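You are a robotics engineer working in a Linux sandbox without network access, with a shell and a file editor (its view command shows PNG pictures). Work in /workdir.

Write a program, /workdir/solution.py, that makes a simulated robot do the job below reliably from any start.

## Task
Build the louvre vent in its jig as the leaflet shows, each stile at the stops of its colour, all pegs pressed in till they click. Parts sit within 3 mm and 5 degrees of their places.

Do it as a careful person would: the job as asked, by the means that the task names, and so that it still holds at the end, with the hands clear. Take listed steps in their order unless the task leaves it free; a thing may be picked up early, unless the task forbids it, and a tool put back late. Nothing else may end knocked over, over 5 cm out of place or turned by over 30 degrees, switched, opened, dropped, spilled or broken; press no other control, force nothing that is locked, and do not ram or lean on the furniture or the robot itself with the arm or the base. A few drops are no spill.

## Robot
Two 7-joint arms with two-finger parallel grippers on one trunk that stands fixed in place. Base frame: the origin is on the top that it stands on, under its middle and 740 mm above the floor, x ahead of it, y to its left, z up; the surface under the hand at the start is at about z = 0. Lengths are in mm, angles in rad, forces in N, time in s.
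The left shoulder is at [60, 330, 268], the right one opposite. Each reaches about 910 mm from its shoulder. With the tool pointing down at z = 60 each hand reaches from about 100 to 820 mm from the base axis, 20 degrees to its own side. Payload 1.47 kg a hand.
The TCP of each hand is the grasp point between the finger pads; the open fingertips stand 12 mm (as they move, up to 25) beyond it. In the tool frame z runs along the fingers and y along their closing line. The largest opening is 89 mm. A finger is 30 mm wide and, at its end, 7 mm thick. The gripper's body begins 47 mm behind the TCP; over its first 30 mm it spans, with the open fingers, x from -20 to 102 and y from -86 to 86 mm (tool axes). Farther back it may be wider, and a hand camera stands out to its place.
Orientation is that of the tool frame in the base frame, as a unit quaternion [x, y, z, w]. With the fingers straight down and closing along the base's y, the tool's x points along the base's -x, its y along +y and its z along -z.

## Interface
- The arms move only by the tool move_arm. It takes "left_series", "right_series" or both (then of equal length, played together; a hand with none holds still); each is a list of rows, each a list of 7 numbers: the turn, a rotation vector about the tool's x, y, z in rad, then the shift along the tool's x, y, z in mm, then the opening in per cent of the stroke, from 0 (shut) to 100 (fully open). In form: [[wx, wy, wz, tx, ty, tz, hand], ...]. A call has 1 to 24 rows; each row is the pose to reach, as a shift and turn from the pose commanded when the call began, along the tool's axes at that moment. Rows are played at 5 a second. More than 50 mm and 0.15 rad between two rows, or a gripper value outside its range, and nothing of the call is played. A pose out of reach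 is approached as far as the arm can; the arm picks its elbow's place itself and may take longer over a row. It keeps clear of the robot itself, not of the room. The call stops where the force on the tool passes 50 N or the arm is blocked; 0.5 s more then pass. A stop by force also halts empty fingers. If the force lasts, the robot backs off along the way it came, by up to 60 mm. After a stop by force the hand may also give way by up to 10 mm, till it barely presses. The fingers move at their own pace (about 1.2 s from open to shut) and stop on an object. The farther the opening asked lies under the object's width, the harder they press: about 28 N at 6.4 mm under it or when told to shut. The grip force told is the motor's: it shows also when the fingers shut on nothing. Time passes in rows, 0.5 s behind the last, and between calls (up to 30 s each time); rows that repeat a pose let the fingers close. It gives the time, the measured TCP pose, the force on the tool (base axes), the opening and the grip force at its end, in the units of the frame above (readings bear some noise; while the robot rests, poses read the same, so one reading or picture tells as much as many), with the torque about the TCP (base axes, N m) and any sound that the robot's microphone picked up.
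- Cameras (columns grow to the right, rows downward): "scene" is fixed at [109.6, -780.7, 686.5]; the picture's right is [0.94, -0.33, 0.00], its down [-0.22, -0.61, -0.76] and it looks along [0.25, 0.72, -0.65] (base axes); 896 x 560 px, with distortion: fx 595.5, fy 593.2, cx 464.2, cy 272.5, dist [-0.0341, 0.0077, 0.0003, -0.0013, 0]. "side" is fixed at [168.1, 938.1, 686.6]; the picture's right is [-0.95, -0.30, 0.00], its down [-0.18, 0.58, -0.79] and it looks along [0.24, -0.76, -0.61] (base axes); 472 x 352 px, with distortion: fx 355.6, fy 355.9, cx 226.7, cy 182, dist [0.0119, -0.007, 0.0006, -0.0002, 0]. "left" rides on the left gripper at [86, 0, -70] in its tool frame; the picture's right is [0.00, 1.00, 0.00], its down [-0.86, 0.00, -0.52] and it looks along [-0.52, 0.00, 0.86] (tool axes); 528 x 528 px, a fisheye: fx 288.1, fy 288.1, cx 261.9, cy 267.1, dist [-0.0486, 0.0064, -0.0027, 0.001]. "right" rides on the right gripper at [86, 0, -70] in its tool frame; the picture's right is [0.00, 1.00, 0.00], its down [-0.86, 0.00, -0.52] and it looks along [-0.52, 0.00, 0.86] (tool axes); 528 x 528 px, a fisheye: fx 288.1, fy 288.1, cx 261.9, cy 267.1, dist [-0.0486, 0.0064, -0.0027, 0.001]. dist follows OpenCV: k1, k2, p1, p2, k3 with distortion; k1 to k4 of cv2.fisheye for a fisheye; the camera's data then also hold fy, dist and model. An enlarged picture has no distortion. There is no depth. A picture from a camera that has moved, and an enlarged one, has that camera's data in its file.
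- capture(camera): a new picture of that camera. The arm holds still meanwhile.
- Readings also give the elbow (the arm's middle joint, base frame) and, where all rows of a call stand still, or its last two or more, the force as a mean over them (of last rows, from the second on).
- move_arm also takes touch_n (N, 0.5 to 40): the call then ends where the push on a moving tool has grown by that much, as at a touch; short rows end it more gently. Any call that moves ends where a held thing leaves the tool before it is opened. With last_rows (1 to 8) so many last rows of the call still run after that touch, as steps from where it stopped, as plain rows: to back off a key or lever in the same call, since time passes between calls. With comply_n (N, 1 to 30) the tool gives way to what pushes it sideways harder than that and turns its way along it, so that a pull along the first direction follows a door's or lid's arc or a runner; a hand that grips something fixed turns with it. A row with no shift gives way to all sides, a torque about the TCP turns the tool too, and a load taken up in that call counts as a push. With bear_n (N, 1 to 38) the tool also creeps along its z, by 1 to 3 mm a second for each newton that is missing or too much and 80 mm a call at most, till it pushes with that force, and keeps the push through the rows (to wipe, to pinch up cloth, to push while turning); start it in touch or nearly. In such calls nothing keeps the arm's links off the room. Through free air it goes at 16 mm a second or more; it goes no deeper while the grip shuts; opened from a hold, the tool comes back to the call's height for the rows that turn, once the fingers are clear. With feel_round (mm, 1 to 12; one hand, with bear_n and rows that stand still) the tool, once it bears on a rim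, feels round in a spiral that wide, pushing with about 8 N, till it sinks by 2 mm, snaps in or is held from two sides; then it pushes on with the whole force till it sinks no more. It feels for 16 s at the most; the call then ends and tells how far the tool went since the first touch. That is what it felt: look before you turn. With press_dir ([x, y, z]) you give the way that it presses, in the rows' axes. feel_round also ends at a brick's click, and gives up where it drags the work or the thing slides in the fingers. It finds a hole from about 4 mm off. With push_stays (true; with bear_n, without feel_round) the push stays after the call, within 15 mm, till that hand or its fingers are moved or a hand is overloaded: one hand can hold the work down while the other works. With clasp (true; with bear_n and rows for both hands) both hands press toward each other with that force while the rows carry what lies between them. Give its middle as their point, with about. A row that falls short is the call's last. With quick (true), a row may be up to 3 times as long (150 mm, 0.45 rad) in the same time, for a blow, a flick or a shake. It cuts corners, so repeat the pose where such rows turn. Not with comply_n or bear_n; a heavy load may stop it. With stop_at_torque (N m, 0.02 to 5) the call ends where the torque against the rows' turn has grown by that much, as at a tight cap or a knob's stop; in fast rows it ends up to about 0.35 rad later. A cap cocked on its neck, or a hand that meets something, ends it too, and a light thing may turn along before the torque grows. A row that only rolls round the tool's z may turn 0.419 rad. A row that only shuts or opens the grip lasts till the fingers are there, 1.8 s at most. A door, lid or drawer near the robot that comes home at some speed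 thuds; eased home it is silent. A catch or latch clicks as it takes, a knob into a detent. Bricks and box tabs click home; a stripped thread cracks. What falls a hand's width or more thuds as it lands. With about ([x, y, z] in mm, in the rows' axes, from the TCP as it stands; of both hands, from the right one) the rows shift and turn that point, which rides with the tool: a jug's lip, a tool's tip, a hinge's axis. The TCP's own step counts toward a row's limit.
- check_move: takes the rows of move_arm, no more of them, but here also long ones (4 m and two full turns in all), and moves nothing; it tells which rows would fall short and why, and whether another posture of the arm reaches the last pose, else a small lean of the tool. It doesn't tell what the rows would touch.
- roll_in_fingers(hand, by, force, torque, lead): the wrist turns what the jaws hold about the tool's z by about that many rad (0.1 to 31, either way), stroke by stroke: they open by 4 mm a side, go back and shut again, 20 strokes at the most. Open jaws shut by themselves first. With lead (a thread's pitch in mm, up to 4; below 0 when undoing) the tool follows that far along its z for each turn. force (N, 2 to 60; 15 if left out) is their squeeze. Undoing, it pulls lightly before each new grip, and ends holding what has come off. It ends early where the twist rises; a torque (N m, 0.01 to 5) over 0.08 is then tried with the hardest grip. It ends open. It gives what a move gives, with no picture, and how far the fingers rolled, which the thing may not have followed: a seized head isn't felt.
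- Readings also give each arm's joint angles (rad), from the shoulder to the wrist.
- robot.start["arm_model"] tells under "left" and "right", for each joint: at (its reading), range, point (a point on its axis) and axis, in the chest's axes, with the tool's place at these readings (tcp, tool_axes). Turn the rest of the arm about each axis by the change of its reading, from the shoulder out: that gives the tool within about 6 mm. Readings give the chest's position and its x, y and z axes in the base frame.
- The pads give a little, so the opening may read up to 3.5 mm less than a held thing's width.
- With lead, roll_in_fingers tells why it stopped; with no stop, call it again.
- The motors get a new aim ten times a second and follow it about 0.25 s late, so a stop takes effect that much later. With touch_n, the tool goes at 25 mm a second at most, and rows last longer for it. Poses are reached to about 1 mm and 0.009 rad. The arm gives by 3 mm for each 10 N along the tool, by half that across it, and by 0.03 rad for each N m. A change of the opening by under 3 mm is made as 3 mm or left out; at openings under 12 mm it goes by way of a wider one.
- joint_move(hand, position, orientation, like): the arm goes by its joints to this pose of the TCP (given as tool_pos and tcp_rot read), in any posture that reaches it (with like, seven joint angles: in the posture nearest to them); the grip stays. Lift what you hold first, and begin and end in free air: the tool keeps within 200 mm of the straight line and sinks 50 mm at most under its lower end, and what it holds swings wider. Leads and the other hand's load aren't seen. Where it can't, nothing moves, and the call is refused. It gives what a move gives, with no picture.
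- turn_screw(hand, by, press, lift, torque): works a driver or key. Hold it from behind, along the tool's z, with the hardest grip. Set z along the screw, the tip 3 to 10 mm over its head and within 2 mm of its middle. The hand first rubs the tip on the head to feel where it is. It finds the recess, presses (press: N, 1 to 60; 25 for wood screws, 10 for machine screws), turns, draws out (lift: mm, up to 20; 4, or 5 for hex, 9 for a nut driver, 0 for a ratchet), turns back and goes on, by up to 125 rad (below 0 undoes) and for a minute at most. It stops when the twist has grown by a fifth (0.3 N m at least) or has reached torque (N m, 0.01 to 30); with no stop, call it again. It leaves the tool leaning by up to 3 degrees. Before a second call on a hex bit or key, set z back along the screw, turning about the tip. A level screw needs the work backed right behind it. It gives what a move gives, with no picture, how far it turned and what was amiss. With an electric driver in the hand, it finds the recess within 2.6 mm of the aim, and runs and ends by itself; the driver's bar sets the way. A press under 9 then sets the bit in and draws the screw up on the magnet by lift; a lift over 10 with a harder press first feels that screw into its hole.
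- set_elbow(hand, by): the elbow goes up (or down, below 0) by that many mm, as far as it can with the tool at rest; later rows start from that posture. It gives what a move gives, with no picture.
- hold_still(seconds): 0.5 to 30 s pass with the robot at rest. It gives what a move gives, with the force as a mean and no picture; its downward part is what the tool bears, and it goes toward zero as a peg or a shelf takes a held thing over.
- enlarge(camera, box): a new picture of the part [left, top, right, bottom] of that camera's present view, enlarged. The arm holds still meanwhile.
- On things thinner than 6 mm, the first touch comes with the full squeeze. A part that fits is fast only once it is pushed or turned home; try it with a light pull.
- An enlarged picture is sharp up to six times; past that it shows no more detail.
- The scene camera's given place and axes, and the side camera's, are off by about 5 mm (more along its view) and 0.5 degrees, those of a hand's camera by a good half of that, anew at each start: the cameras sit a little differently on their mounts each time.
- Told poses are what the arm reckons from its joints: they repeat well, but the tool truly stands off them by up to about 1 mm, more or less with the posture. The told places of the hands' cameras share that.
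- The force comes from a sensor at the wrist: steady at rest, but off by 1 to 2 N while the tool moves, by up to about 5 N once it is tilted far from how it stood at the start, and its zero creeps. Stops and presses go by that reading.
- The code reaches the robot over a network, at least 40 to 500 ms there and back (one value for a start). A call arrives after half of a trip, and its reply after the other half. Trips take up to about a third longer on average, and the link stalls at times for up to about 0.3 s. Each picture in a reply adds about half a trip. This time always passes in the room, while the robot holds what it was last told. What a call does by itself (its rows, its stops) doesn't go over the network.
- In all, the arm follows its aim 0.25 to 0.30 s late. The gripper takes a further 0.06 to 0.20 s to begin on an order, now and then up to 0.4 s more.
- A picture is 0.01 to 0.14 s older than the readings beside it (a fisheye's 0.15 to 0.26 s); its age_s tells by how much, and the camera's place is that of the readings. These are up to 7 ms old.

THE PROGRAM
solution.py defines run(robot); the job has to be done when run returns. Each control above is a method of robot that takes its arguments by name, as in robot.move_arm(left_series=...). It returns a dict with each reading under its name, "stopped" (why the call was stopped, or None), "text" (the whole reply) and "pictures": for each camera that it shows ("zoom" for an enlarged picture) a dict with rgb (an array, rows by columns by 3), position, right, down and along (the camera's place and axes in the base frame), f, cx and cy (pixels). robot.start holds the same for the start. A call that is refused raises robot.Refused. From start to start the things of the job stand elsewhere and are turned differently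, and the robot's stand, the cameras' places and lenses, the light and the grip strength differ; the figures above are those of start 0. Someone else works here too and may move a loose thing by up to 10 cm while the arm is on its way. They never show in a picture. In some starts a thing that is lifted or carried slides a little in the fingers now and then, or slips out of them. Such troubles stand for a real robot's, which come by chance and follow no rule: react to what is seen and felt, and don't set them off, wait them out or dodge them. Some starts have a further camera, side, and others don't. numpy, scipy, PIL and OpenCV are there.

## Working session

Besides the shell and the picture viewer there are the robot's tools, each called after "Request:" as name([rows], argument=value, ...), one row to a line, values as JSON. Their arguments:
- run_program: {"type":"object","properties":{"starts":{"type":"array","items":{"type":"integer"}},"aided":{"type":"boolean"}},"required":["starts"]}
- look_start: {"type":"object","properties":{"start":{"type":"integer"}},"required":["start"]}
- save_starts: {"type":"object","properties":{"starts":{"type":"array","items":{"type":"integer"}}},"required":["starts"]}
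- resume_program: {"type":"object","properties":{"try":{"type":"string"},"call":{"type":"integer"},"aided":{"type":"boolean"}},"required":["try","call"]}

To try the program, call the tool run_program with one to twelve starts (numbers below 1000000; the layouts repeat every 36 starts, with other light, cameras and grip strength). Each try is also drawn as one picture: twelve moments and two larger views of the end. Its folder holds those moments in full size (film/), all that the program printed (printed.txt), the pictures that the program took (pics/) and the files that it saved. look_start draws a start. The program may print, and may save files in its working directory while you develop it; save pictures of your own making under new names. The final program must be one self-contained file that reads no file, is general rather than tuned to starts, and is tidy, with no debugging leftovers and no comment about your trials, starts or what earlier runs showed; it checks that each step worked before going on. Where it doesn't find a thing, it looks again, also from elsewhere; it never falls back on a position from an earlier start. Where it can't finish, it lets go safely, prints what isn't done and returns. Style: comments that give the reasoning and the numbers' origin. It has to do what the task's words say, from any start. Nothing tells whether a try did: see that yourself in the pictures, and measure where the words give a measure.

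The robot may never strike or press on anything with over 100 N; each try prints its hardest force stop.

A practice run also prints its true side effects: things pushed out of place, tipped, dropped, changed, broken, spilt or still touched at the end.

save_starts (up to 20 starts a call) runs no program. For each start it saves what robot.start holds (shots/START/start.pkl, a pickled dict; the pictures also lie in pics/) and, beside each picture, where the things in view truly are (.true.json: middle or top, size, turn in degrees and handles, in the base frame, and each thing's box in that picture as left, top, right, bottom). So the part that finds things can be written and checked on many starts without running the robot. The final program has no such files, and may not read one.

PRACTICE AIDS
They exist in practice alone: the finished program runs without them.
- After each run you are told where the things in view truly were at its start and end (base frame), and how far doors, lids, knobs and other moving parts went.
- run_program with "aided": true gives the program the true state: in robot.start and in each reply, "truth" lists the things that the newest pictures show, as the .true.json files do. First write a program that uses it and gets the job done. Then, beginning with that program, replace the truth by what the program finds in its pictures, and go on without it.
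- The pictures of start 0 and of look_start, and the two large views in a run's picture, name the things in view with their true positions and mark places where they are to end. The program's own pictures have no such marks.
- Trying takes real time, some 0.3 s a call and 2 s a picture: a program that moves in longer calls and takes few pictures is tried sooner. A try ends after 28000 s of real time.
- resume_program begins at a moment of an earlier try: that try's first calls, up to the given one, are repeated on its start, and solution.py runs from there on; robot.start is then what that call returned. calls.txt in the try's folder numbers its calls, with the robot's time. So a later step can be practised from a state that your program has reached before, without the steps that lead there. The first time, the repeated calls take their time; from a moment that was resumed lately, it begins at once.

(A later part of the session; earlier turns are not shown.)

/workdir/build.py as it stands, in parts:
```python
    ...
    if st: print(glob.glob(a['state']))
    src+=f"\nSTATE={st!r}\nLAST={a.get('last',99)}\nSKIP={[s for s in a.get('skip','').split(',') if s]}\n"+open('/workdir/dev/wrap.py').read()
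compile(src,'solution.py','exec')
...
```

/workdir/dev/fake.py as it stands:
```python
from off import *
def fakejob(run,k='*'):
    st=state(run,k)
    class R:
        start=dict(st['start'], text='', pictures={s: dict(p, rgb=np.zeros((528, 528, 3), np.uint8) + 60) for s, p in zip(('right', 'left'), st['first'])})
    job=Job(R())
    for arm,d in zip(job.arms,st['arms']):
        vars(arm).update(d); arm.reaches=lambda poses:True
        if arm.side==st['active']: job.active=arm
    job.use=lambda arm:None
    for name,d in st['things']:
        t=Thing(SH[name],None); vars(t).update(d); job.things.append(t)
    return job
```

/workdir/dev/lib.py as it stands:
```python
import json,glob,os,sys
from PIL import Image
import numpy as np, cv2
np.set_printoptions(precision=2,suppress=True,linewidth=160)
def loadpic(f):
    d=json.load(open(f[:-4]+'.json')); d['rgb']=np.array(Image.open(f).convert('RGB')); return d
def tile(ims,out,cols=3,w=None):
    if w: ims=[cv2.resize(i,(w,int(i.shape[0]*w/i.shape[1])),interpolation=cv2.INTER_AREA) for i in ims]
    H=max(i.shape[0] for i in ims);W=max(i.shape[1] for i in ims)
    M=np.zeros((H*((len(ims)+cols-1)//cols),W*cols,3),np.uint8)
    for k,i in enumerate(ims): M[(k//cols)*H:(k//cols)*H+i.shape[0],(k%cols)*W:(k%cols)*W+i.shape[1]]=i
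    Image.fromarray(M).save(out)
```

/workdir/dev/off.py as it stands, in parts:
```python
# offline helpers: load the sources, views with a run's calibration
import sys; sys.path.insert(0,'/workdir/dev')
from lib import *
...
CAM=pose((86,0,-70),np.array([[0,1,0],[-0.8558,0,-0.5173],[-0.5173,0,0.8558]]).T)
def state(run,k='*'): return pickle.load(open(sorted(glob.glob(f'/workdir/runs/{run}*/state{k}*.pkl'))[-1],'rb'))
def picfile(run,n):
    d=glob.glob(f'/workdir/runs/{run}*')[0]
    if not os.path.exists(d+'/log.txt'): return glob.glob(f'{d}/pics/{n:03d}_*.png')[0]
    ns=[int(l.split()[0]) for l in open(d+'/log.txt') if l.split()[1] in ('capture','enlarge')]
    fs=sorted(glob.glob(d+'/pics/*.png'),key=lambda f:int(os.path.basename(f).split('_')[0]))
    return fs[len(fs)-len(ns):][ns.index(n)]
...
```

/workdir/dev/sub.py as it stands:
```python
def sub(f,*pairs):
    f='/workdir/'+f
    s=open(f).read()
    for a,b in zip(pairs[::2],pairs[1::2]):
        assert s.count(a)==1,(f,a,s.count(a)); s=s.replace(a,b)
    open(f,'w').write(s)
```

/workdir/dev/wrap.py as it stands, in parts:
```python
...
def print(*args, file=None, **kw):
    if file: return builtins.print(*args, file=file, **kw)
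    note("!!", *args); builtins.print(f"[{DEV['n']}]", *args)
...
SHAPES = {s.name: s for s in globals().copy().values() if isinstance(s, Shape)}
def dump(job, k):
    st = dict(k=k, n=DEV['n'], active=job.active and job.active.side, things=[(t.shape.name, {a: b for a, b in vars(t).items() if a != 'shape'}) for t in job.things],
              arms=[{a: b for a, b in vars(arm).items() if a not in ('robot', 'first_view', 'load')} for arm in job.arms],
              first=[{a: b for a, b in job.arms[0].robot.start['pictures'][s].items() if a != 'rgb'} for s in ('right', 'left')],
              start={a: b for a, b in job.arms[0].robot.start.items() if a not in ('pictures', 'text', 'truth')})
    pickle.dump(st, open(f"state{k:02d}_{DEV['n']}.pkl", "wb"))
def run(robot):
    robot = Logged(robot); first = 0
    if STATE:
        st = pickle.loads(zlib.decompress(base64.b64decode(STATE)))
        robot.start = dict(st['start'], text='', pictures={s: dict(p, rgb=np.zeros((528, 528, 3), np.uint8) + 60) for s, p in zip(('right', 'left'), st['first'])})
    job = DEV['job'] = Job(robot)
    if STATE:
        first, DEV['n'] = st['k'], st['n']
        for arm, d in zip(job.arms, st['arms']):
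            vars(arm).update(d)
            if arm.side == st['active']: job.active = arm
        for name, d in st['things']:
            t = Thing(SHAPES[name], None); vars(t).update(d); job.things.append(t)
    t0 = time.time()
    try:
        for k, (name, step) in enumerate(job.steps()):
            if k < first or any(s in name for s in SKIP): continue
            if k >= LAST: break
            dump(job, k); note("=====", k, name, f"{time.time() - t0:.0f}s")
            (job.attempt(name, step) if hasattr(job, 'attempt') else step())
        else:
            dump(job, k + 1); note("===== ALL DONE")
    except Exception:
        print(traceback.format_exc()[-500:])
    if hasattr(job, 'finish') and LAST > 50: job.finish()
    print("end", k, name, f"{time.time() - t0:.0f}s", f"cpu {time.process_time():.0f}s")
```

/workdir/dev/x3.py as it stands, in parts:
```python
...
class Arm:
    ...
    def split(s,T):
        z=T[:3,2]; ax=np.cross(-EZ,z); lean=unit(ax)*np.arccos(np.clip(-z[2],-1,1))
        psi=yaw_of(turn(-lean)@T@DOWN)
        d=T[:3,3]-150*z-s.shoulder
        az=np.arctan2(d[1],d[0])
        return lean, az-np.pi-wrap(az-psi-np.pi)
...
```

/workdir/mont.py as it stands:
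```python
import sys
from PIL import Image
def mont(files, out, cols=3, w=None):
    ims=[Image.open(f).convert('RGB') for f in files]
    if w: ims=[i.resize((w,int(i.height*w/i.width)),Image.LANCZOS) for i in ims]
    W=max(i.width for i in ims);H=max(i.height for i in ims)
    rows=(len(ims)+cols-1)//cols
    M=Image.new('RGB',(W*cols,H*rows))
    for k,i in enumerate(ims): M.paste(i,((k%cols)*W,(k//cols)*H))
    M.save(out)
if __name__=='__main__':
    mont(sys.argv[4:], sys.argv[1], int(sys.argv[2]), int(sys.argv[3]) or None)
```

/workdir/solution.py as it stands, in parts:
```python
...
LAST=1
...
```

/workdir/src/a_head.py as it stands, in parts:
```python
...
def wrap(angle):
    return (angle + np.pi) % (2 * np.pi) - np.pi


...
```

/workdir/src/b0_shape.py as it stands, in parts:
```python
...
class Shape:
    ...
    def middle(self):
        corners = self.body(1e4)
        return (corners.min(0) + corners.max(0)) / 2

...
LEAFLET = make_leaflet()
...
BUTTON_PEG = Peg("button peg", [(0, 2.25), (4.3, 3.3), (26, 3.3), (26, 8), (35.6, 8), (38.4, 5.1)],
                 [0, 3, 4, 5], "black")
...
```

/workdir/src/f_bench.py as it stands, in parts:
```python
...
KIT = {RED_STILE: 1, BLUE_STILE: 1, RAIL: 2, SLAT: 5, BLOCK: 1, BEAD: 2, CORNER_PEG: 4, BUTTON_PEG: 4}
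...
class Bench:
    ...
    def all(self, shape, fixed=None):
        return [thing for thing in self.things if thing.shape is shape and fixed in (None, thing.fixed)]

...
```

Request:
run_program(starts=[3,4,6,9,11,12,16,19], aided=true)

```text
start 3: the program ran to its end; ended at 104 s after 74 calls; force stops 0; side effects: none; picture: runs/015_start3/film.png
truly, at the start (base frame, mm): red-marked stile middle [291.0, -184.0, 20.0], turned 5.0 degrees; lapped rail middle [350.0, -323.0, 20.0], turned -99.0 degrees; cover bead middle [338.0, 400.0, 6.0], turned -179.0 degrees; blue-marked stile middle [288.0, -258.0, 20.0], turned 0.0 degrees; lapped rail middle [396.0, -431.0, 20.0], turned 110.0 degrees; cover bead middle [266.0, 521.0, 6.0], turned -139.0 degrees; louvre slat middle [272.0, 333.0, 30.0], turned 69.0 degrees; louvre slat middle [268.0, 303.0, 30.0], turned 69.0 degrees; louvre slat middle [265.0, 273.0, 30.0], turned 69.0 degrees; louvre slat middle [261.0, 243.0, 30.0], turned 69.0 degrees; louvre slat middle [257.0, 213.0, 30.0], turned 69.0 degrees; corner peg middle [422.0, 331.0, 35.0], turned -90.0 degrees; button peg middle [596.0, 294.0, 6.0], turned 56.0 degrees; corner peg middle [422.0, 297.0, 35.0], turned -90.0 degrees; button peg middle [543.0, 301.0, 6.0], turned -48.0 degrees; corner peg middle [422.0, 263.0, 35.0], turned -90.0 degrees
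truly, at the end (base frame, mm): red-marked stile middle [291.0, -184.0, 20.0], turned 5.0 degrees; lapped rail middle [350.0, -323.0, 20.0], turned -99.0 degrees; cover bead middle [338.0, 400.0, 6.0], turned -179.0 degrees; blue-marked stile middle [288.0, -258.0, 20.0], turned 0.0 degrees; lapped rail middle [396.0, -431.0, 20.0], turned 110.0 degrees; cover bead middle [266.0, 521.0, 6.0], turned -139.0 degrees; louvre slat middle [272.0, 333.0, 30.0], turned 69.0 degrees; louvre slat middle [268.0, 303.0, 30.0], turned 69.0 degrees; louvre slat middle [265.0, 273.0, 30.0], turned 69.0 degrees; louvre slat middle [261.0, 243.0, 30.0], turned 69.0 degrees; louvre slat middle [257.0, 213.0, 30.0], turned 69.0 degrees; corner peg middle [422.0, 331.0, 35.0], turned -90.0 degrees; button peg middle [596.0, 294.0, 6.0], turned 56.0 degrees; corner peg middle [422.0, 297.0, 35.0], turned -90.0 degrees; button peg middle [543.0, 301.0, 6.0], turned -48.0 degrees; corner peg middle [422.0, 263.0, 35.0], turned -90.0 degrees
[74] end 1 red stile 123s cpu 21s

start 4: the program ran to its end; ended at 94 s after 73 calls; force stops 0; side effects: none; picture: runs/015_start4/film.png
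truly, at the start (base frame, mm): red-marked stile middle [336.0, -202.0, 20.0], turned 0.0 degrees; lapped rail middle [313.0, -346.0, 20.0], turned -84.0 degrees; cover bead middle [348.0, 389.0, 6.0], turned -5.0 degrees; blue-marked stile middle [422.0, -267.0, 20.0], turned -7.0 degrees; lapped rail middle [413.0, -445.0, 20.0], turned 93.0 degrees; cover bead middle [368.0, 480.0, 6.0], turned 18.0 degrees; louvre slat middle [329.0, 323.0, 30.0], turned 75.0 degrees; louvre slat middle [328.0, 293.0, 30.0], turned 75.0 degrees; louvre slat middle [328.0, 263.0, 30.0], turned 75.0 degrees; louvre slat middle [328.0, 233.0, 30.0], turned 75.0 degrees; louvre slat middle [327.0, 203.0, 30.0], turned 75.0 degrees; corner peg middle [472.0, 331.0, 35.0], turned -90.0 degrees; button peg middle [565.0, 368.0, 6.0], turned 15.0 degrees; corner peg middle [472.0, 297.0, 35.0], turned -90.0 degrees; button peg middle [537.0, 296.0, 8.0], turned 170.0 degrees; corner peg middle [472.0, 263.0, 35.0], turned -90.0 degrees
truly, at the end (base frame, mm): red-marked stile middle [336.0, -202.0, 20.0], turned 0.0 degrees; lapped rail middle [313.0, -346.0, 20.0], turned -84.0 degrees; cover bead middle [348.0, 389.0, 6.0], turned -5.0 degrees; blue-marked stile middle [422.0, -267.0, 20.0], turned -7.0 degrees; lapped rail middle [413.0, -445.0, 20.0], turned 93.0 degrees; cover bead middle [368.0, 480.0, 6.0], turned 18.0 degrees; louvre slat middle [329.0, 323.0, 30.0], turned 75.0 degrees; louvre slat middle [328.0, 293.0, 30.0], turned 75.0 degrees; louvre slat middle [328.0, 263.0, 30.0], turned 75.0 degrees; louvre slat middle [328.0, 233.0, 30.0], turned 75.0 degrees; louvre slat middle [327.0, 203.0, 30.0], turned 75.0 degrees; corner peg middle [472.0, 331.0, 35.0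], turned -90.0 degrees; button peg middle [565.0, 368.0, 6.0], turned 15.0 degrees; corner peg middle [472.0, 297.0, 35.0], turned -90.0 degrees; button peg middle [537.0, 296.0, 8.0], turned 170.0 degrees; corner peg middle [472.0, 263.0, 35.0], turned -90.0 degrees
[73] end 1 red stile 118s cpu 21s

start 6: the program ran to its end; ended at 76 s after 60 calls; force stops 0; side effects: none; picture: runs/015_start6/film.png
truly, at the start (base frame, mm): red-marked stile middle [345.0, -180.0, 20.0], turned -6.0 degrees; lapped rail middle [355.0, -321.0, 20.0], turned -90.0 degrees; cover bead middle [298.0, 410.0, 6.0], turned 0.0 degrees; blue-marked stile middle [310.0, -267.0, 20.0], turned 3.0 degrees; lapped rail middle [344.0, -392.0, 20.0], turned -79.0 degrees; cover bead middle [545.0, 433.0, 6.0], turned 170.0 degrees; louvre slat middle [236.0, 333.0, 30.0], turned 100.0 degrees; louvre slat middle [248.0, 306.0, 30.0], turned 100.0 degrees; louvre slat middle [261.0, 279.0, 30.0], turned 100.0 degrees; louvre slat middle [273.0, 251.0, 30.0], turned 100.0 degrees; louvre slat middle [285.0, 224.0, 30.0], turned 100.0 degrees; corner peg middle [472.0, 331.0, 35.0], turned -90.0 degrees; button peg middle [386.0, 269.0, 6.0], turned -139.0 degrees; corner peg middle [472.0, 297.0, 35.0], turned -90.0 degrees; button peg middle [614.0, 236.0, 6.0], turned -26.0 degrees; corner peg middle [472.0, 263.0, 35.0], turned -90.0 degrees
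truly, at the end (base frame, mm): red-marked stile middle [345.0, -180.0, 20.0], turned -6.0 degrees; lapped rail middle [355.0, -321.0, 20.0], turned -90.0 degrees; cover bead middle [298.0, 410.0, 6.0], turned 0.0 degrees; blue-marked stile middle [310.0, -267.0, 20.0], turned 3.0 degrees; lapped rail middle [344.0, -392.0, 20.0], turned -79.0 degrees; cover bead middle [545.0, 433.0, 6.0], turned 170.0 degrees; louvre slat middle [236.0, 333.0, 30.0], turned 100.0 degrees; louvre slat middle [248.0, 306.0, 30.0], turned 100.0 degrees; louvre slat middle [261.0, 279.0, 30.0], turned 100.0 degrees; louvre slat middle [273.0, 251.0, 30.0], turned 100.0 degrees; louvre slat middle [285.0, 224.0, 30.0], turned 100.0 degrees; corner peg middle [472.0, 331.0, 35.0], turned -90.0 degrees; button peg middle [386.0, 269.0, 6.0], turned -139.0 degrees; corner peg middle [472.0, 297.0, 35.0], turned -90.0 degrees; button peg middle [614.0, 236.0, 6.0], turned -26.0 degrees; corner peg middle [472.0, 263.0, 35.0], turned -90.0 degrees
[60] end 1 red stile 98s cpu 16s

start 9: the program ran to its end; ended at 77 s after 57 calls; force stops 0; side effects: none; picture: runs/015_start9/film.png
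truly, at the start (base frame, mm): red-marked stile middle [361.0, -179.0, 20.0], turned 0.0 degrees; lapped rail middle [318.0, -307.0, 20.0], turned -97.0 degrees; cover bead middle [361.0, 396.0, 6.0], turned 2.0 degrees; blue-marked stile middle [341.0, -238.0, 20.0], turned -4.0 degrees; lapped rail middle [428.0, -425.0, 20.0], turned -127.0 degrees; cover bead middle [245.0, 468.0, 6.0], turned -10.0 degrees; louvre slat middle [353.0, 327.0, 30.0], turned 73.0 degrees; louvre slat middle [351.0, 297.0, 30.0], turned 73.0 degrees; louvre slat middle [350.0, 267.0, 30.0], turned 73.0 degrees; louvre slat middle [348.0, 237.0, 30.0], turned 73.0 degrees; louvre slat middle [347.0, 207.0, 30.0], turned 73.0 degrees; corner peg middle [472.0, 336.0, 35.0], turned -89.0 degrees; button peg middle [542.0, 389.0, 6.0], turned 31.0 degrees; corner peg middle [472.0, 302.0, 35.0], turned -89.0 degrees; button peg middle [697.0, 229.0, 6.0], turned 59.0 degrees; corner peg middle [473.0, 268.0, 35.0], turned -89.0 degrees
truly, at the end (base frame, mm): red-marked stile middle [361.0, -179.0, 20.0], turned 0.0 degrees; lapped rail middle [318.0, -307.0, 20.0], turned -97.0 degrees; cover bead middle [361.0, 396.0, 6.0], turned 2.0 degrees; blue-marked stile middle [341.0, -238.0, 20.0], turned -4.0 degrees; lapped rail middle [428.0, -425.0, 20.0], turned -127.0 degrees; cover bead middle [245.0, 468.0, 6.0], turned -10.0 degrees; louvre slat middle [353.0, 327.0, 30.0], turned 73.0 degrees; louvre slat middle [351.0, 297.0, 30.0], turned 73.0 degrees; louvre slat middle [350.0, 267.0, 30.0], turned 73.0 degrees; louvre slat middle [348.0, 237.0, 30.0], turned 73.0 degrees; louvre slat middle [347.0, 207.0, 30.0], turned 73.0 degrees; corner peg middle [472.0, 336.0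, 35.0], turned -89.0 degrees; button peg middle [542.0, 389.0, 6.0], turned 31.0 degrees; corner peg middle [472.0, 302.0, 35.0], turned -89.0 degrees; button peg middle [697.0, 229.0, 6.0], turned 59.0 degrees; corner peg middle [473.0, 268.0, 35.0], turned -89.0 degrees
[57] end 1 red stile 98s cpu 15s

start 11: the program ran to its end; ended at 62 s after 49 calls; force stops 0; side effects: none; picture: runs/015_start11/film.png
truly, at the start (base frame, mm): red-marked stile middle [275.0, -539.0, 20.0], turned -4.0 degrees; lapped rail middle [255.0, -675.0, 20.0], turned -84.0 degrees; cover bead middle [330.0, 84.0, 6.0], turned -10.0 degrees; blue-marked stile middle [312.0, -603.0, 20.0], turned 1.0 degrees; lapped rail middle [396.0, -754.0, 20.0], turned 102.0 degrees; cover bead middle [285.0, 210.0, 6.0], turned -2.0 degrees; louvre slat middle [169.0, -11.0, 30.0], turned 92.0 degrees; louvre slat middle [178.0, -39.0, 30.0], turned 92.0 degrees; louvre slat middle [186.0, -68.0, 30.0], turned 92.0 degrees; louvre slat middle [195.0, -97.0, 30.0], turned 92.0 degrees; louvre slat middle [203.0, -126.0, 30.0], turned 92.0 degrees; corner peg middle [539.0, -55.0, 35.0], turned -88.0 degrees; button peg middle [442.0, -72.0, 6.0], turned 103.0 degrees; corner peg middle [540.0, -89.0, 35.0], turned -88.0 degrees; button peg middle [450.0, 12.0, 6.0], turned 54.0 degrees; corner peg middle [542.0, -123.0, 35.0], turned -88.0 degrees
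truly, at the end (base frame, mm): red-marked stile middle [275.0, -539.0, 20.0], turned -4.0 degrees; lapped rail middle [255.0, -675.0, 20.0], turned -84.0 degrees; cover bead middle [330.0, 84.0, 6.0], turned -10.0 degrees; blue-marked stile middle [312.0, -603.0, 20.0], turned 1.0 degrees; lapped rail middle [396.0, -754.0, 20.0], turned 102.0 degrees; cover bead middle [285.0, 210.0, 6.0], turned -2.0 degrees; louvre slat middle [169.0, -11.0, 30.0], turned 92.0 degrees; louvre slat middle [178.0, -39.0, 30.0], turned 92.0 degrees; louvre slat middle [186.0, -68.0, 30.0], turned 92.0 degrees; louvre slat middle [195.0, -97.0, 30.0], turned 92.0 degrees; louvre slat middle [203.0, -126.0, 30.0], turned 92.0 degrees; corner peg middle [539.0, -55.0, 35.0], turned -88.0 degrees; button peg middle [442.0, -72.0, 6.0], turned 103.0 degrees; corner peg middle [540.0, -89.0, 35.0], turned -88.0 degrees; button peg middle [450.0, 12.0, 6.0], turned 54.0 degrees; corner peg middle [542.0, -123.0, 35.0], turned -88.0 degrees
[49] end 1 red stile 82s cpu 18s

start 12: the program ran to its end; ended at 77 s after 57 calls; force stops 0; side effects: none; picture: runs/015_start12/film.png
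truly, at the start (base frame, mm): red-marked stile middle [332.0, -187.0, 20.0], turned -8.0 degrees; lapped rail middle [327.0, -318.0, 20.0], turned 94.0 degrees; cover bead middle [314.0, 531.0, 6.0], turned -163.0 degrees; blue-marked stile middle [375.0, -256.0, 20.0], turned 0.0 degrees; lapped rail middle [287.0, -403.0, 20.0], turned -99.0 degrees; cover bead middle [267.0, 399.0, 6.0], turned 177.0 degrees; louvre slat middle [349.0, 331.0, 30.0], turned 71.0 degrees; louvre slat middle [347.0, 301.0, 30.0], turned 71.0 degrees; louvre slat middle [344.0, 272.0, 30.0], turned 71.0 degrees; louvre slat middle [342.0, 242.0, 30.0], turned 71.0 degrees; louvre slat middle [340.0, 212.0, 30.0], turned 71.0 degrees; corner peg middle [483.0, 339.0, 35.0], turned -90.0 degrees; button peg middle [574.0, 394.0, 6.0], turned 35.0 degrees; corner peg middle [483.0, 305.0, 35.0], turned -90.0 degrees; button peg middle [629.0, 204.0, 6.0], turned -53.0 degrees; corner peg middle [482.0, 271.0, 35.0], turned -90.0 degrees
truly, at the end (base frame, mm): red-marked stile middle [332.0, -187.0, 20.0], turned -8.0 degrees; lapped rail middle [327.0, -318.0, 20.0], turned 94.0 degrees; cover bead middle [314.0, 531.0, 6.0], turned -163.0 degrees; blue-marked stile middle [375.0, -256.0, 20.0], turned 0.0 degrees; lapped rail middle [287.0, -403.0, 20.0], turned -99.0 degrees; cover bead middle [267.0, 399.0, 6.0], turned 177.0 degrees; louvre slat middle [349.0, 331.0, 30.0], turned 71.0 degrees; louvre slat middle [347.0, 301.0, 30.0], turned 71.0 degrees; louvre slat middle [344.0, 272.0, 30.0], turned 71.0 degrees; louvre slat middle [342.0, 242.0, 30.0], turned 71.0 degrees; louvre slat middle [340.0, 212.0, 30.0], turned 71.0 degrees; corner peg middle [483.0, 339.0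, 35.0], turned -90.0 degrees; button peg middle [574.0, 394.0, 6.0], turned 35.0 degrees; corner peg middle [483.0, 305.0, 35.0], turned -90.0 degrees; button peg middle [629.0, 204.0, 6.0], turned -53.0 degrees; corner peg middle [482.0, 271.0, 35.0], turned -90.0 degrees
[57] end 1 red stile 94s cpu 15s

start 16: the program ran to its end; ended at 95 s after 70 calls; force stops 0; side effects: none; picture: runs/015_start16/film.png
truly, at the start (base frame, mm): red-marked stile middle [340.0, -127.0, 20.0], turned 1.0 degrees; lapped rail middle [269.0, -262.0, 20.0], turned 85.0 degrees; cover bead middle [224.0, 466.0, 6.0], turned 0.0 degrees; blue-marked stile middle [275.0, -191.0, 20.0], turned -5.0 degrees; lapped rail middle [504.0, -360.0, 20.0], turned 122.0 degrees; cover bead middle [252.0, 564.0, 6.0], turned 9.0 degrees; louvre slat middle [284.0, 388.0, 30.0], turned 64.0 degrees; louvre slat middle [278.0, 359.0, 30.0], turned 64.0 degrees; louvre slat middle [272.0, 330.0, 30.0], turned 64.0 degrees; louvre slat middle [266.0, 300.0, 30.0], turned 64.0 degrees; louvre slat middle [259.0, 271.0, 30.0], turned 64.0 degrees; corner peg middle [470.0, 358.0, 35.0], turned -89.0 degrees; button peg middle [614.0, 380.0, 6.0], turned 27.0 degrees; corner peg middle [471.0, 324.0, 35.0], turned -89.0 degrees; button peg middle [403.0, 461.0, 6.0], turned -34.0 degrees; corner peg middle [471.0, 290.0, 35.0], turned -89.0 degrees
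truly, at the end (base frame, mm): red-marked stile middle [340.0, -127.0, 20.0], turned 1.0 degrees; lapped rail middle [269.0, -262.0, 20.0], turned 85.0 degrees; cover bead middle [224.0, 466.0, 6.0], turned 0.0 degrees; blue-marked stile middle [275.0, -191.0, 20.0], turned -5.0 degrees; lapped rail middle [504.0, -360.0, 20.0], turned 122.0 degrees; cover bead middle [252.0, 564.0, 6.0], turned 9.0 degrees; louvre slat middle [284.0, 388.0, 30.0], turned 64.0 degrees; louvre slat middle [278.0, 359.0, 30.0], turned 64.0 degrees; louvre slat middle [272.0, 330.0, 30.0], turned 64.0 degrees; louvre slat middle [266.0, 300.0, 30.0], turned 64.0 degrees; louvre slat middle [259.0, 271.0, 30.0], turned 64.0 degrees; corner peg middle [470.0, 358.0, 35.0], turned -89.0 degrees; button peg middle [614.0, 380.0, 6.0], turned 27.0 degrees; corner peg middle [471.0, 324.0, 35.0], turned -89.0 degrees; button peg middle [403.0, 461.0, 6.0], turned -34.0 degrees; corner peg middle [471.0, 290.0, 35.0], turned -89.0 degrees
[70] end 1 red stile 113s cpu 19s

start 19: the program ran to its end; ended at 83 s after 66 calls; force stops 0; side effects: none; picture: runs/015_start19/film.png
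truly, at the start (base frame, mm): red-marked stile middle [321.0, -526.0, 20.0], turned 2.0 degrees; lapped rail middle [305.0, -671.0, 20.0], turned -90.0 degrees; cover bead middle [445.0, 192.0, 6.0], turned 5.0 degrees; blue-marked stile middle [331.0, -600.0, 20.0], turned -8.0 degrees; lapped rail middle [295.0, -718.0, 20.0], turned 90.0 degrees; cover bead middle [326.0, 90.0, 6.0], turned -15.0 degrees; louvre slat middle [151.0, -12.0, 30.0], turned 98.0 degrees; louvre slat middle [162.0, -39.0, 30.0], turned 98.0 degrees; louvre slat middle [173.0, -67.0, 30.0], turned 98.0 degrees; louvre slat middle [185.0, -95.0, 30.0], turned 98.0 degrees; louvre slat middle [196.0, -123.0, 30.0], turned 98.0 degrees; corner peg middle [440.0, -38.0, 35.0], turned -73.0 degrees; button peg middle [374.0, -73.0, 6.0], turned -127.0 degrees; corner peg middle [450.0, -71.0, 35.0], turned -73.0 degrees; button peg middle [485.0, -60.0, 27.0], turned -73.0 degrees; corner peg middle [460.0, -103.0, 35.0], turned -73.0 degrees
truly, at the end (base frame, mm): red-marked stile middle [321.0, -526.0, 20.0], turned 2.0 degrees; lapped rail middle [305.0, -671.0, 20.0], turned -90.0 degrees; cover bead middle [445.0, 192.0, 6.0], turned 5.0 degrees; blue-marked stile middle [331.0, -600.0, 20.0], turned -8.0 degrees; lapped rail middle [295.0, -718.0, 20.0], turned 90.0 degrees; cover bead middle [326.0, 90.0, 6.0], turned -15.0 degrees; louvre slat middle [151.0, -12.0, 30.0], turned 98.0 degrees; louvre slat middle [162.0, -39.0, 30.0], turned 98.0 degrees; louvre slat middle [173.0, -67.0, 30.0], turned 98.0 degrees; louvre slat middle [185.0, -95.0, 30.0], turned 98.0 degrees; louvre slat middle [196.0, -123.0, 30.0], turned 98.0 degrees; corner peg middle [440.0, -38.0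, 35.0], turned -73.0 degrees; button peg middle [374.0, -73.0, 6.0], turned -127.0 degrees; corner peg middle [450.0, -71.0, 35.0], turned -73.0 degrees; button peg middle [485.0, -60.0, 27.0], turned -73.0 degrees; corner peg middle [460.0, -103.0, 35.0], turned -73.0 degrees
[66] end 1 red stile 103s cpu 22s
```

```bash
cd /workdir && python3 - <<'E'
import sys; sys.path.insert(0,'dev')
from fake import *
import collections
for s in (3,4,6,9,11,12,16,19):
    r=f'015_start{s}'
    j=fakejob(r+'/../'+r if 0 else r)
    print(s,{k.name[:6]:len(j.all(k)) for k in KIT if len(j.all(k))!=KIT[k]},[l.split(']')[-1].strip() for l in open(f'runs/{r}/notes.txt') if ' close ' in l],[ (t.middle.round().tolist()) for t in j.all(BUTTON_PEG)], j.all(LEAFLET)[0].place[:3,3])
E
python3 mont.py /tmp/a.png 9 210 $(for s in 3 4 6 9 11 12 16 19; do ls runs/015_start$s/*close*.jpg; done)
```

```text
Traceback (most recent call last):
  File "<stdin>", line 7, in <module>
IndexError: list index out of range
```

View /tmp/a.png

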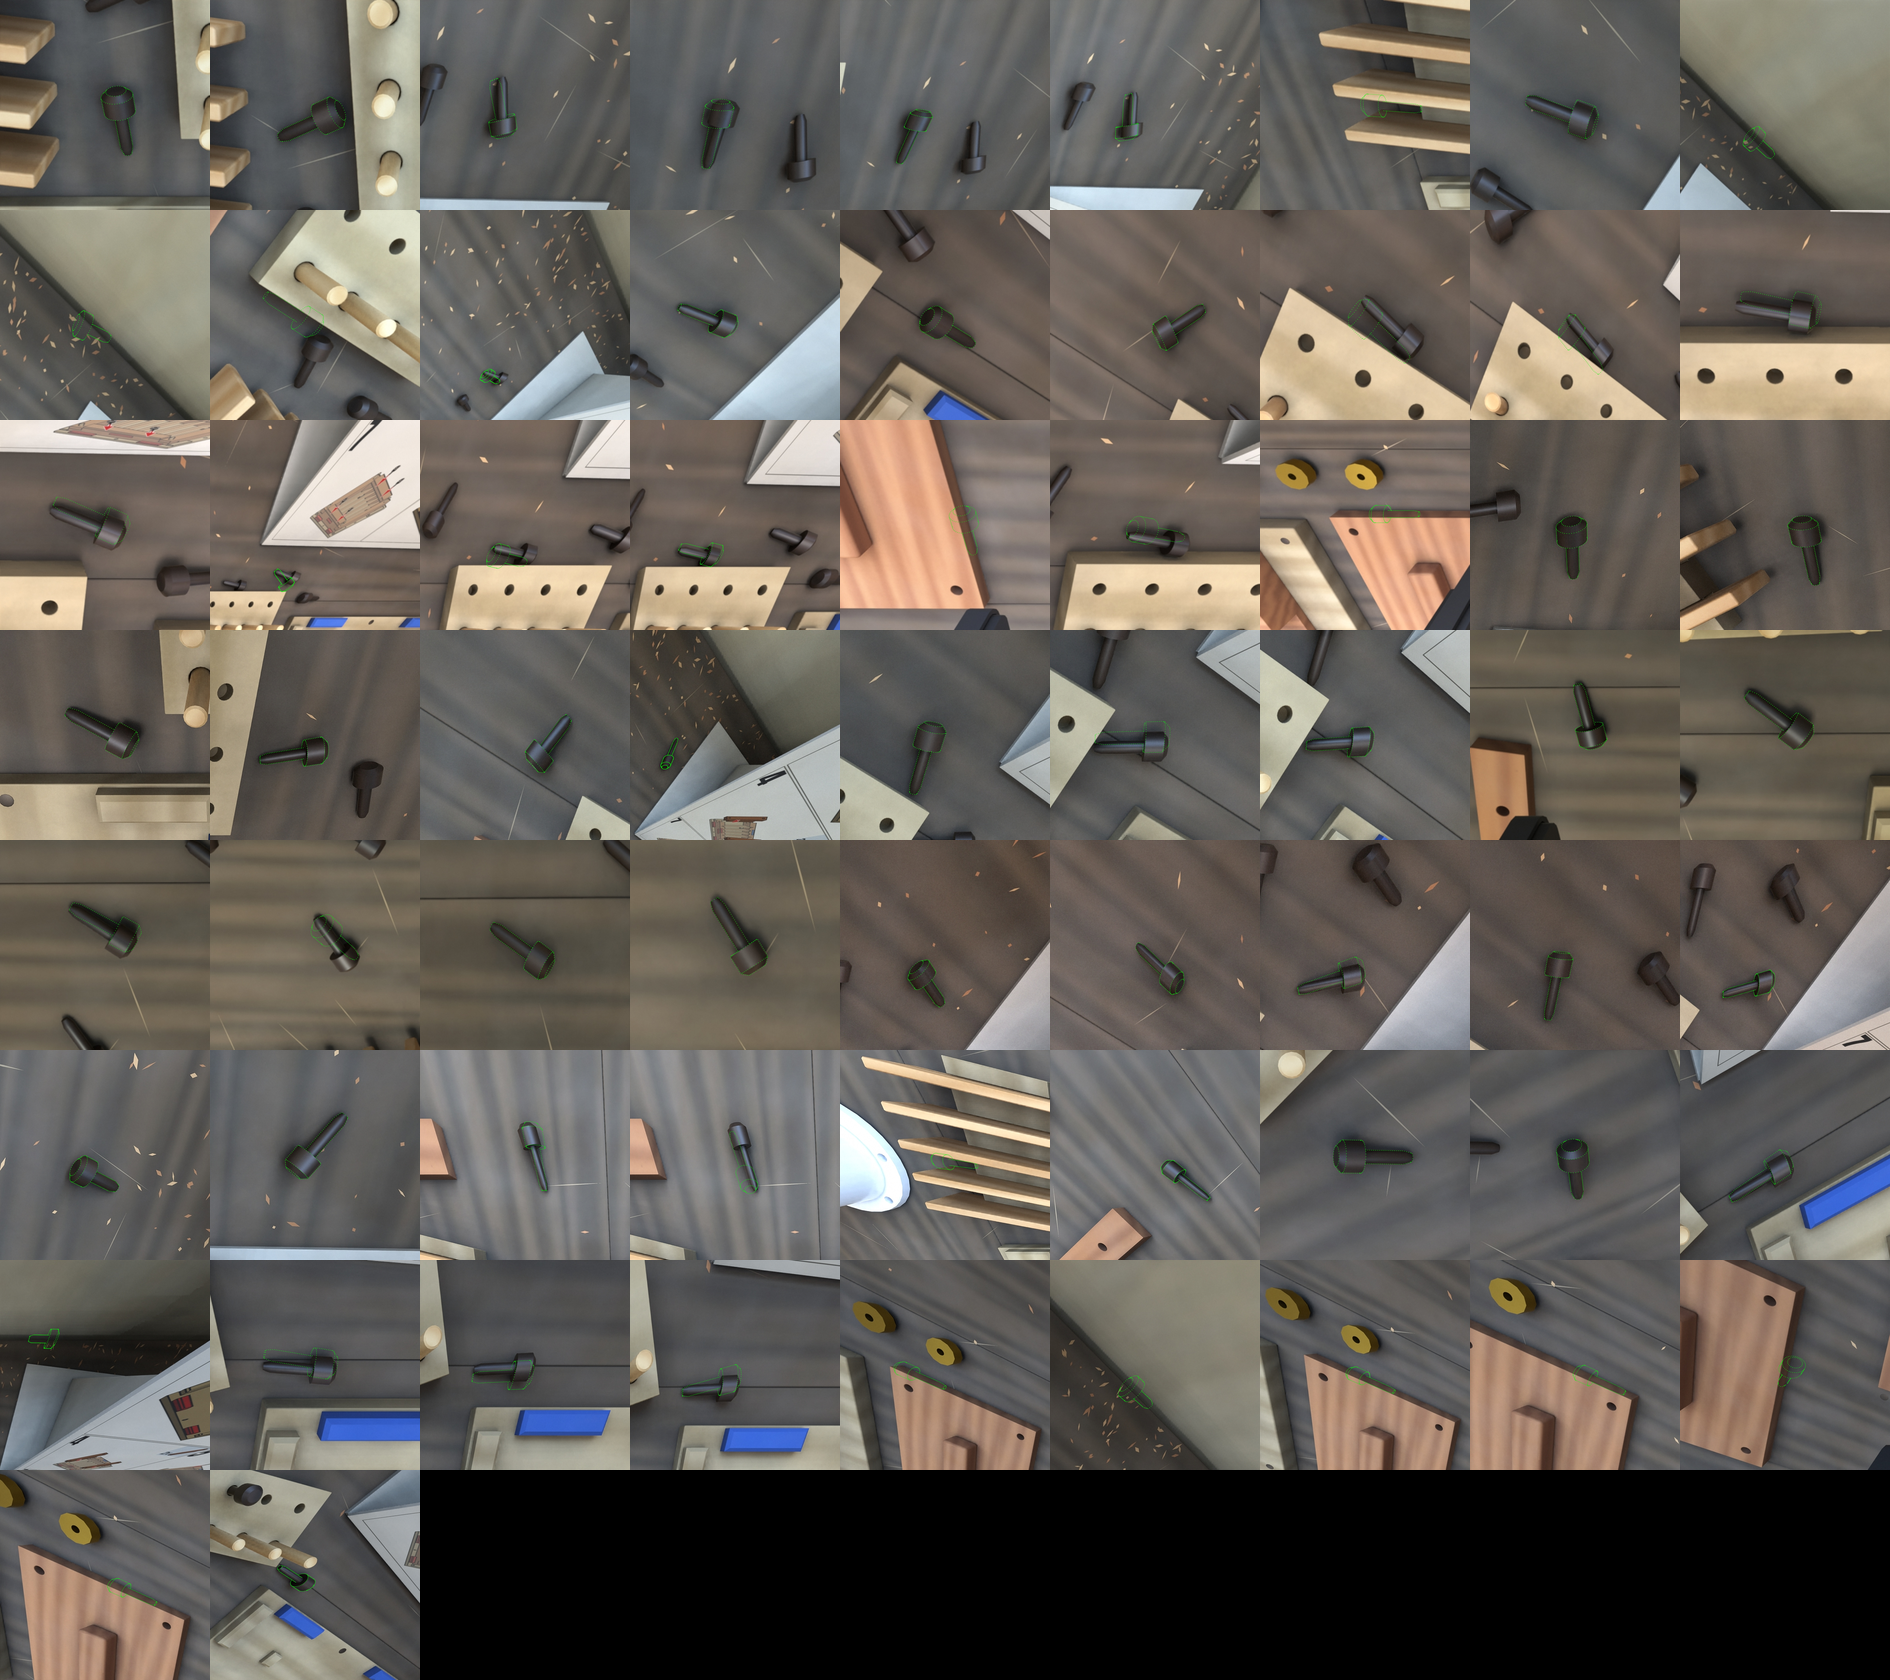

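```bash
cd /workdir && sed -i "s#sorted(glob.glob(f'/workdir/runs/{run}\*/state{k}\*.pkl'))#sorted(glob.glob(f'/workdir/runs/{run}/state{k}*.pkl') or glob.glob(f'/workdir/runs/{run}*/state{k}*.pkl'))#; s#d=glob.glob(f'/workdir/runs/{run}\*')\[0\]#d=sorted(glob.glob(f'/workdir/runs/{run}*'))[0]#" dev/off.py && sed -i "s/            if k >= LAST: break\n//" dev/wrap.py && python3 - <<'E'
import sys; sys.path.insert(0,'/workdir/dev')
from sub import sub
sub('dev/wrap.py','''            if k >= LAST: break
            dump(job, k); note''','''            dump(job, k)
            if k >= LAST: break
            note''')
E
for s in 3 4 6 9 11 12 16 19; do echo == $s; grep "calib\| close \|!!" runs/015_start$s/notes.txt | sed 's/close//' | tr '\n' ' ' | cut -c1-1100; echo; done
```

```text
== 3
[17] calib left 4 [2.6  0.51 0.62] [-0.23  1.89 -2.45] [ 2.63  0.44 -0.56] [-0.54 -0.42  1.13] 0.94 [36] calib right 4 [-3.3   2.42  1.09] [2.79 1.19 8.01] [ 0.55 -0.87 -0.85] [0.92 0.26 0.04] 2.00 [50]  [ 56.94 197.1    3.55] 0.79 [51]  [ 63.71 262.87   3.36] 0.75 [52]  [279.23 277.99   5.52] 0.32 [52]       true-est  [ 1.6  1.8 -1.3] [53]  [225.39 285.58   6.23] 0.34 [53]       true-est  [ 2.4  1.2 -2. ] [57]  [228.46 285.51   4.38] 0.72 [57]       true-est  [-0.7  1.3 -0.2] [58]  [275.97 277.41   6.7 ] 0.42 [58]       true-est  [ 4.8  2.4 -2.4] [59]  [-129.43  212.78    6.87] 0.24 [63]  [280.42 278.06   6.45] 0.40 [63]       true-est  [ 0.4  1.8 -2.2] [64]  [426.72 165.15   5.47] 0.32 [65]  [423.84 244.51   5.88] 0.19 [69]  [ 83.87 297.45   6.81] 0.29 [70]  [275.7  279.59   6.41] 0.36 [70]       true-est  [ 5.1  0.2 -2.2] [74]  [279.97 277.71   5.38] 0.72 [74]       true-est  [ 0.8  2.1 -1.1] [74] !! end 1 red stile 123s cpu 21s 

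== 4
[16] calib left 4 [ 3.07  2.68 -0.45] [-1.24  5.82 -1.28] [3.44 1.7  1.5 ] [ 3.37 -0.16  0.78] 1.45 [35] calib right 4 [-4.47  1.55  3.87] [ 0.93 -0.61  5.07] [ 1.3  -0.99 -0.54] [ 1.98 -1.18 -1.1 ] 1.27 [50]  [152.92 133.86   3.31] 0.79 [51]  [199.81 352.19   4.76] 0.68 [51]       true-est  [ 0.4 -0.8 -0.4] [52]  [165.   282.15   6.85] 0.30 [52]       true-est  [ 7.2 -2.7 -0.3] [56]  [165.98 281.47   6.29] 0.28 [56]       true-est  [ 6.2 -2.1  0.3] [60]  [175.69 277.73   8.19] 0.26 [60]       true-est  [-3.5  1.7 -1.6] [61]  [187.56 194.23   6.57] 0.27 [65]  [179.12 199.48   6.45] 0.30 [66]  [167.42 283.19   6.66] 0.34 [66]       true-est  [ 4.8 -3.8 -0.1] [67]  [174.08 279.06   6.36] 0.33 [67]       true-est  [-1.9  0.3  0.2] [68]  [-61.48 606.06   6.92] 0.20 [72]  [176.75 280.57   6.56] 0.31 [72]       true-est  [-4.6 -1.2 -0. ] [73]  [ 87.63 695.8    7.73] 0.28 [73] !! end 1 red stile 118s cpu 21s 

== 6
[16] calib left 4 [-0.07  0.35 -1.25] [ 0.07 -0.54  2.16] [0.31 2.05 1.86] [-1.35  1.97  0.34] 1.88 [36] calib right 4 [4.07 4.96 2.22] [-0.31  1.57 -4.45] [0.91 0.75 1.15] [-2.63  1.93 -0.6 ] 2.52 [54]  [249.92 219.94   5.38] 0.78 [54]       true-est  [-1.3  0.8  0.7] [55]  [ 19.97 253.25   4.31] 0.84 [55]       true-est  [0.6 0.1 1.3] [56]  [ 54.27 180.26   6.28] 0.76 [60]  [196.47 243.8    5.44] 0.79 [60] !! end 1 red stile 98s cpu 16s 

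== 9
[17] calib left 4 [-0.82  0.84 -0.64] [ 0.39  3.11 -3.28] [ 1.26  0.39 -1.12] [-1.34 -3.95  0.83] 0.94 [36] calib right 4 [-0.66 -4.03 -2.46] [-3.06 -1.65 -4.91] [ 0.72 -0.38 -0.52] [-3.42 -5.17 -0.47] 1.44 [50]  [175.98 373.87   5.65] 0.75 [50]       true-est  [ 1.2 -0.7 -0.9] [51]  [332.69 213.24   3.97] 0.79 [51]       true-est  [-0.5 -0.1  1.1] [52]  [184.03 219.06   5.41] 0.78 [53]  [155.08 180.79   6.43] 0.36 [57]  [150.86 177.9    6.09] 0.69 [57] !! end 1 red stile 98s cpu 15s 

== 11
[18] calib right 4 [-7.22 -3.3   1.23] [-0.22  4.15 -6.22] [ 1.35  0.98 -1.78] [ 3.15 -0.19  0.28] 21.56 [41]  [133.78 346.1    6.22] 0.61 [41]       true-est  [ 0.6 -0.1 -0.8] [42]  [161.58 202.92   6.45] 0.67 [43]  [129.19 261.14   7.04] 0.37 [43]       true-est  [-2.8  0.9 -1.6] [44]  [ 49.12 275.3    6.82] 0.23 [48]  [125.97 262.6    5.09] 0.76 [48]       true-est  [ 0.4 -0.6  0.4] [49]  [ 47.09 277.52   6.05] 0.67 [49] !! end 1 red stile 82s cpu 18s 

== 12
[16] calib left 4 [ 1.58  1.8  -2.66] [ 1.   -0.8  -6.01] [ 1.78 -2.05  3.07] [3.92 3.89 1.15] 1.50 [36] calib right 4 [-3.23  5.23  1.94] [2.2  0.74 1.14] [ 2.29 -0.96  0.22] [2.81 4.09 0.33] 1.18 [50]  [264.01 187.67   4.16] 0.82 [50]       true-est  [-0.6  0.1 -0.2] [51]  [209.22 379.15   3.68] 0.81 [51]       true-est  [-0.3 -1.3  0.1] [52]  [207.95 176.96   6.86] 0.37 [53]  [225.55 247.7    5.16] 0.76 [57]  [207.1  174.62   4.97] 0.77 [57] !! end 1 red stile 94s cpu 15s 

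== 16
[16] calib left 4 [-6.8   0.67  0.15] [1.69 1.16 1.49] [ 0.48 -0.01 -1.69] [1.68 0.15 0.87] 1.13 [36] calib right 4 [-3.4  -0.7  -3.06] [1.92 1.65 2.45] [ 0.47 -3.63  1.57] [ 3.27  2.47 -0.46] 1.06 [62]  [299.41 314.62   5.18] 0.85 [62]       true-est  [-0.9  1.7 -0.2] [63]  [281.03 207.22   6.12] 0.77 [64]  [ 90.17 395.52   8.01] 0.34 [64]       true-est  [-2.8  1.5 -3.1] [65]  [ 83.7  393.76   6.98] 0.37 [65]       true-est  [ 3.7  3.2 -2. ] [66]  [-124.19  258.43    7.23] 0.25 [70]  [ 87.38 396.13   5.61] 0.83 [70]       true-est  [-0.   0.9 -0.7] [70] !! end 1 red stile 113s cpu 19s 

== 19
[18] calib right 4 [-0.39  0.46  0.34] [ 0.95 -0.78  8.45] [ 2.33 -0.48  1.8 ] [ 1.89 -2.14 -0.64] 2.11 [41]  [ 56.75 262.51   4.21] 0.78 [41]       true-est  [ 2.5 -0.7  1.8] [42]  [ 12.87 216.77   3.95] 0.83 [43]  [148.19 136.85   7.31] 0.39 [47]  [426.45 120.48   5.87] 0.31 [48]  [152.43 136.73   6.04] 0.22 [52]  [142.31 136.62   6.24] 0.30 [53]  [149.1  137.21   7.68] 0.30 [57]  [ 86.05 732.04   7.3 ] 0.33 [58]  [425.24 316.79   7.38] 0.23 [59]  [ 85.85 698.99   7.01] 0.38 [60]  [ 86.36 638.57   7.7 ] 0.30 [61]  [ -0.46 605.73   6.03] 0.18 [62]  [ 86.19 661.54   7.52] 0.34 [66]  [146.65 136.63   6.67] 0.83 [66] !! end 1 red stile 103s cpu 22s 
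```

```bash
cd /workdir && python3 - <<'E'
import sys; sys.path.insert(0,'dev')
from off import *
ims=[loadpic('shots/9/pics/000_side.png')['rgb'] if os.path.exists('shots/9/pics/000_side.png') else loadpic('shots/9/pics/000_scene.png')['rgb'],loadpic('shots/9/pics/000_scene.png')['rgb'],loadpic(picfile('015_start9',51))['rgb']]
ims+=[loadpic(picfile('015_start3',n))['rgb'] for n in (62,73)]
ims+=[loadpic(picfile('015_start16',61))['rgb']]
tile(ims,'/tmp/a.png',3,600)
E
grep -n "capture\|REFUSED\|check_move" runs/015_start11/log.txt | head -14 | cut -c1-200
```

```text
3:3 check_move right {'right_series': 5} 1.2s right hand would fall short: row 4, 5 (row 4: joint 7 at its end (1 is at the shoulder); short by 7.0 mm and 1.082 rad; another posture of the arm reaches
4:4 check_move right {'right_series': 5} 1.0s right hand would fall short: row 4, 5 (row 4: the arm would meet the robot's body; short by 21.0 mm and 1.885 rad; another posture of the arm reaches the 
5:5 check_move right {'right_series': 3} 0.1s every row is in reach
8:8 capture None {'camera': 'right'} 0.9s
9:9 check_move right {'right_series': 1} 0.2s every row is in reach
11:11 capture None {'camera': 'right'} 1.1s
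12:12 check_move right {'right_series': 2} 0.2s every row is in reach
15:15 capture None {'camera': 'right'} 1.1s
16:16 check_move right {'right_series': 1} 0.3s every row is in reach
18:18 capture None {'camera': 'right'} 0.7s
19:19 check_move right {'right_series': 1} 0.3s every row is in reach
21:21 capture None {'camera': 'right'} 1.4s
22:22 check_move right {'right_series': 1} 1.0s every row is in reach
24:24 capture None {'camera': 'right'} 0.9s
```

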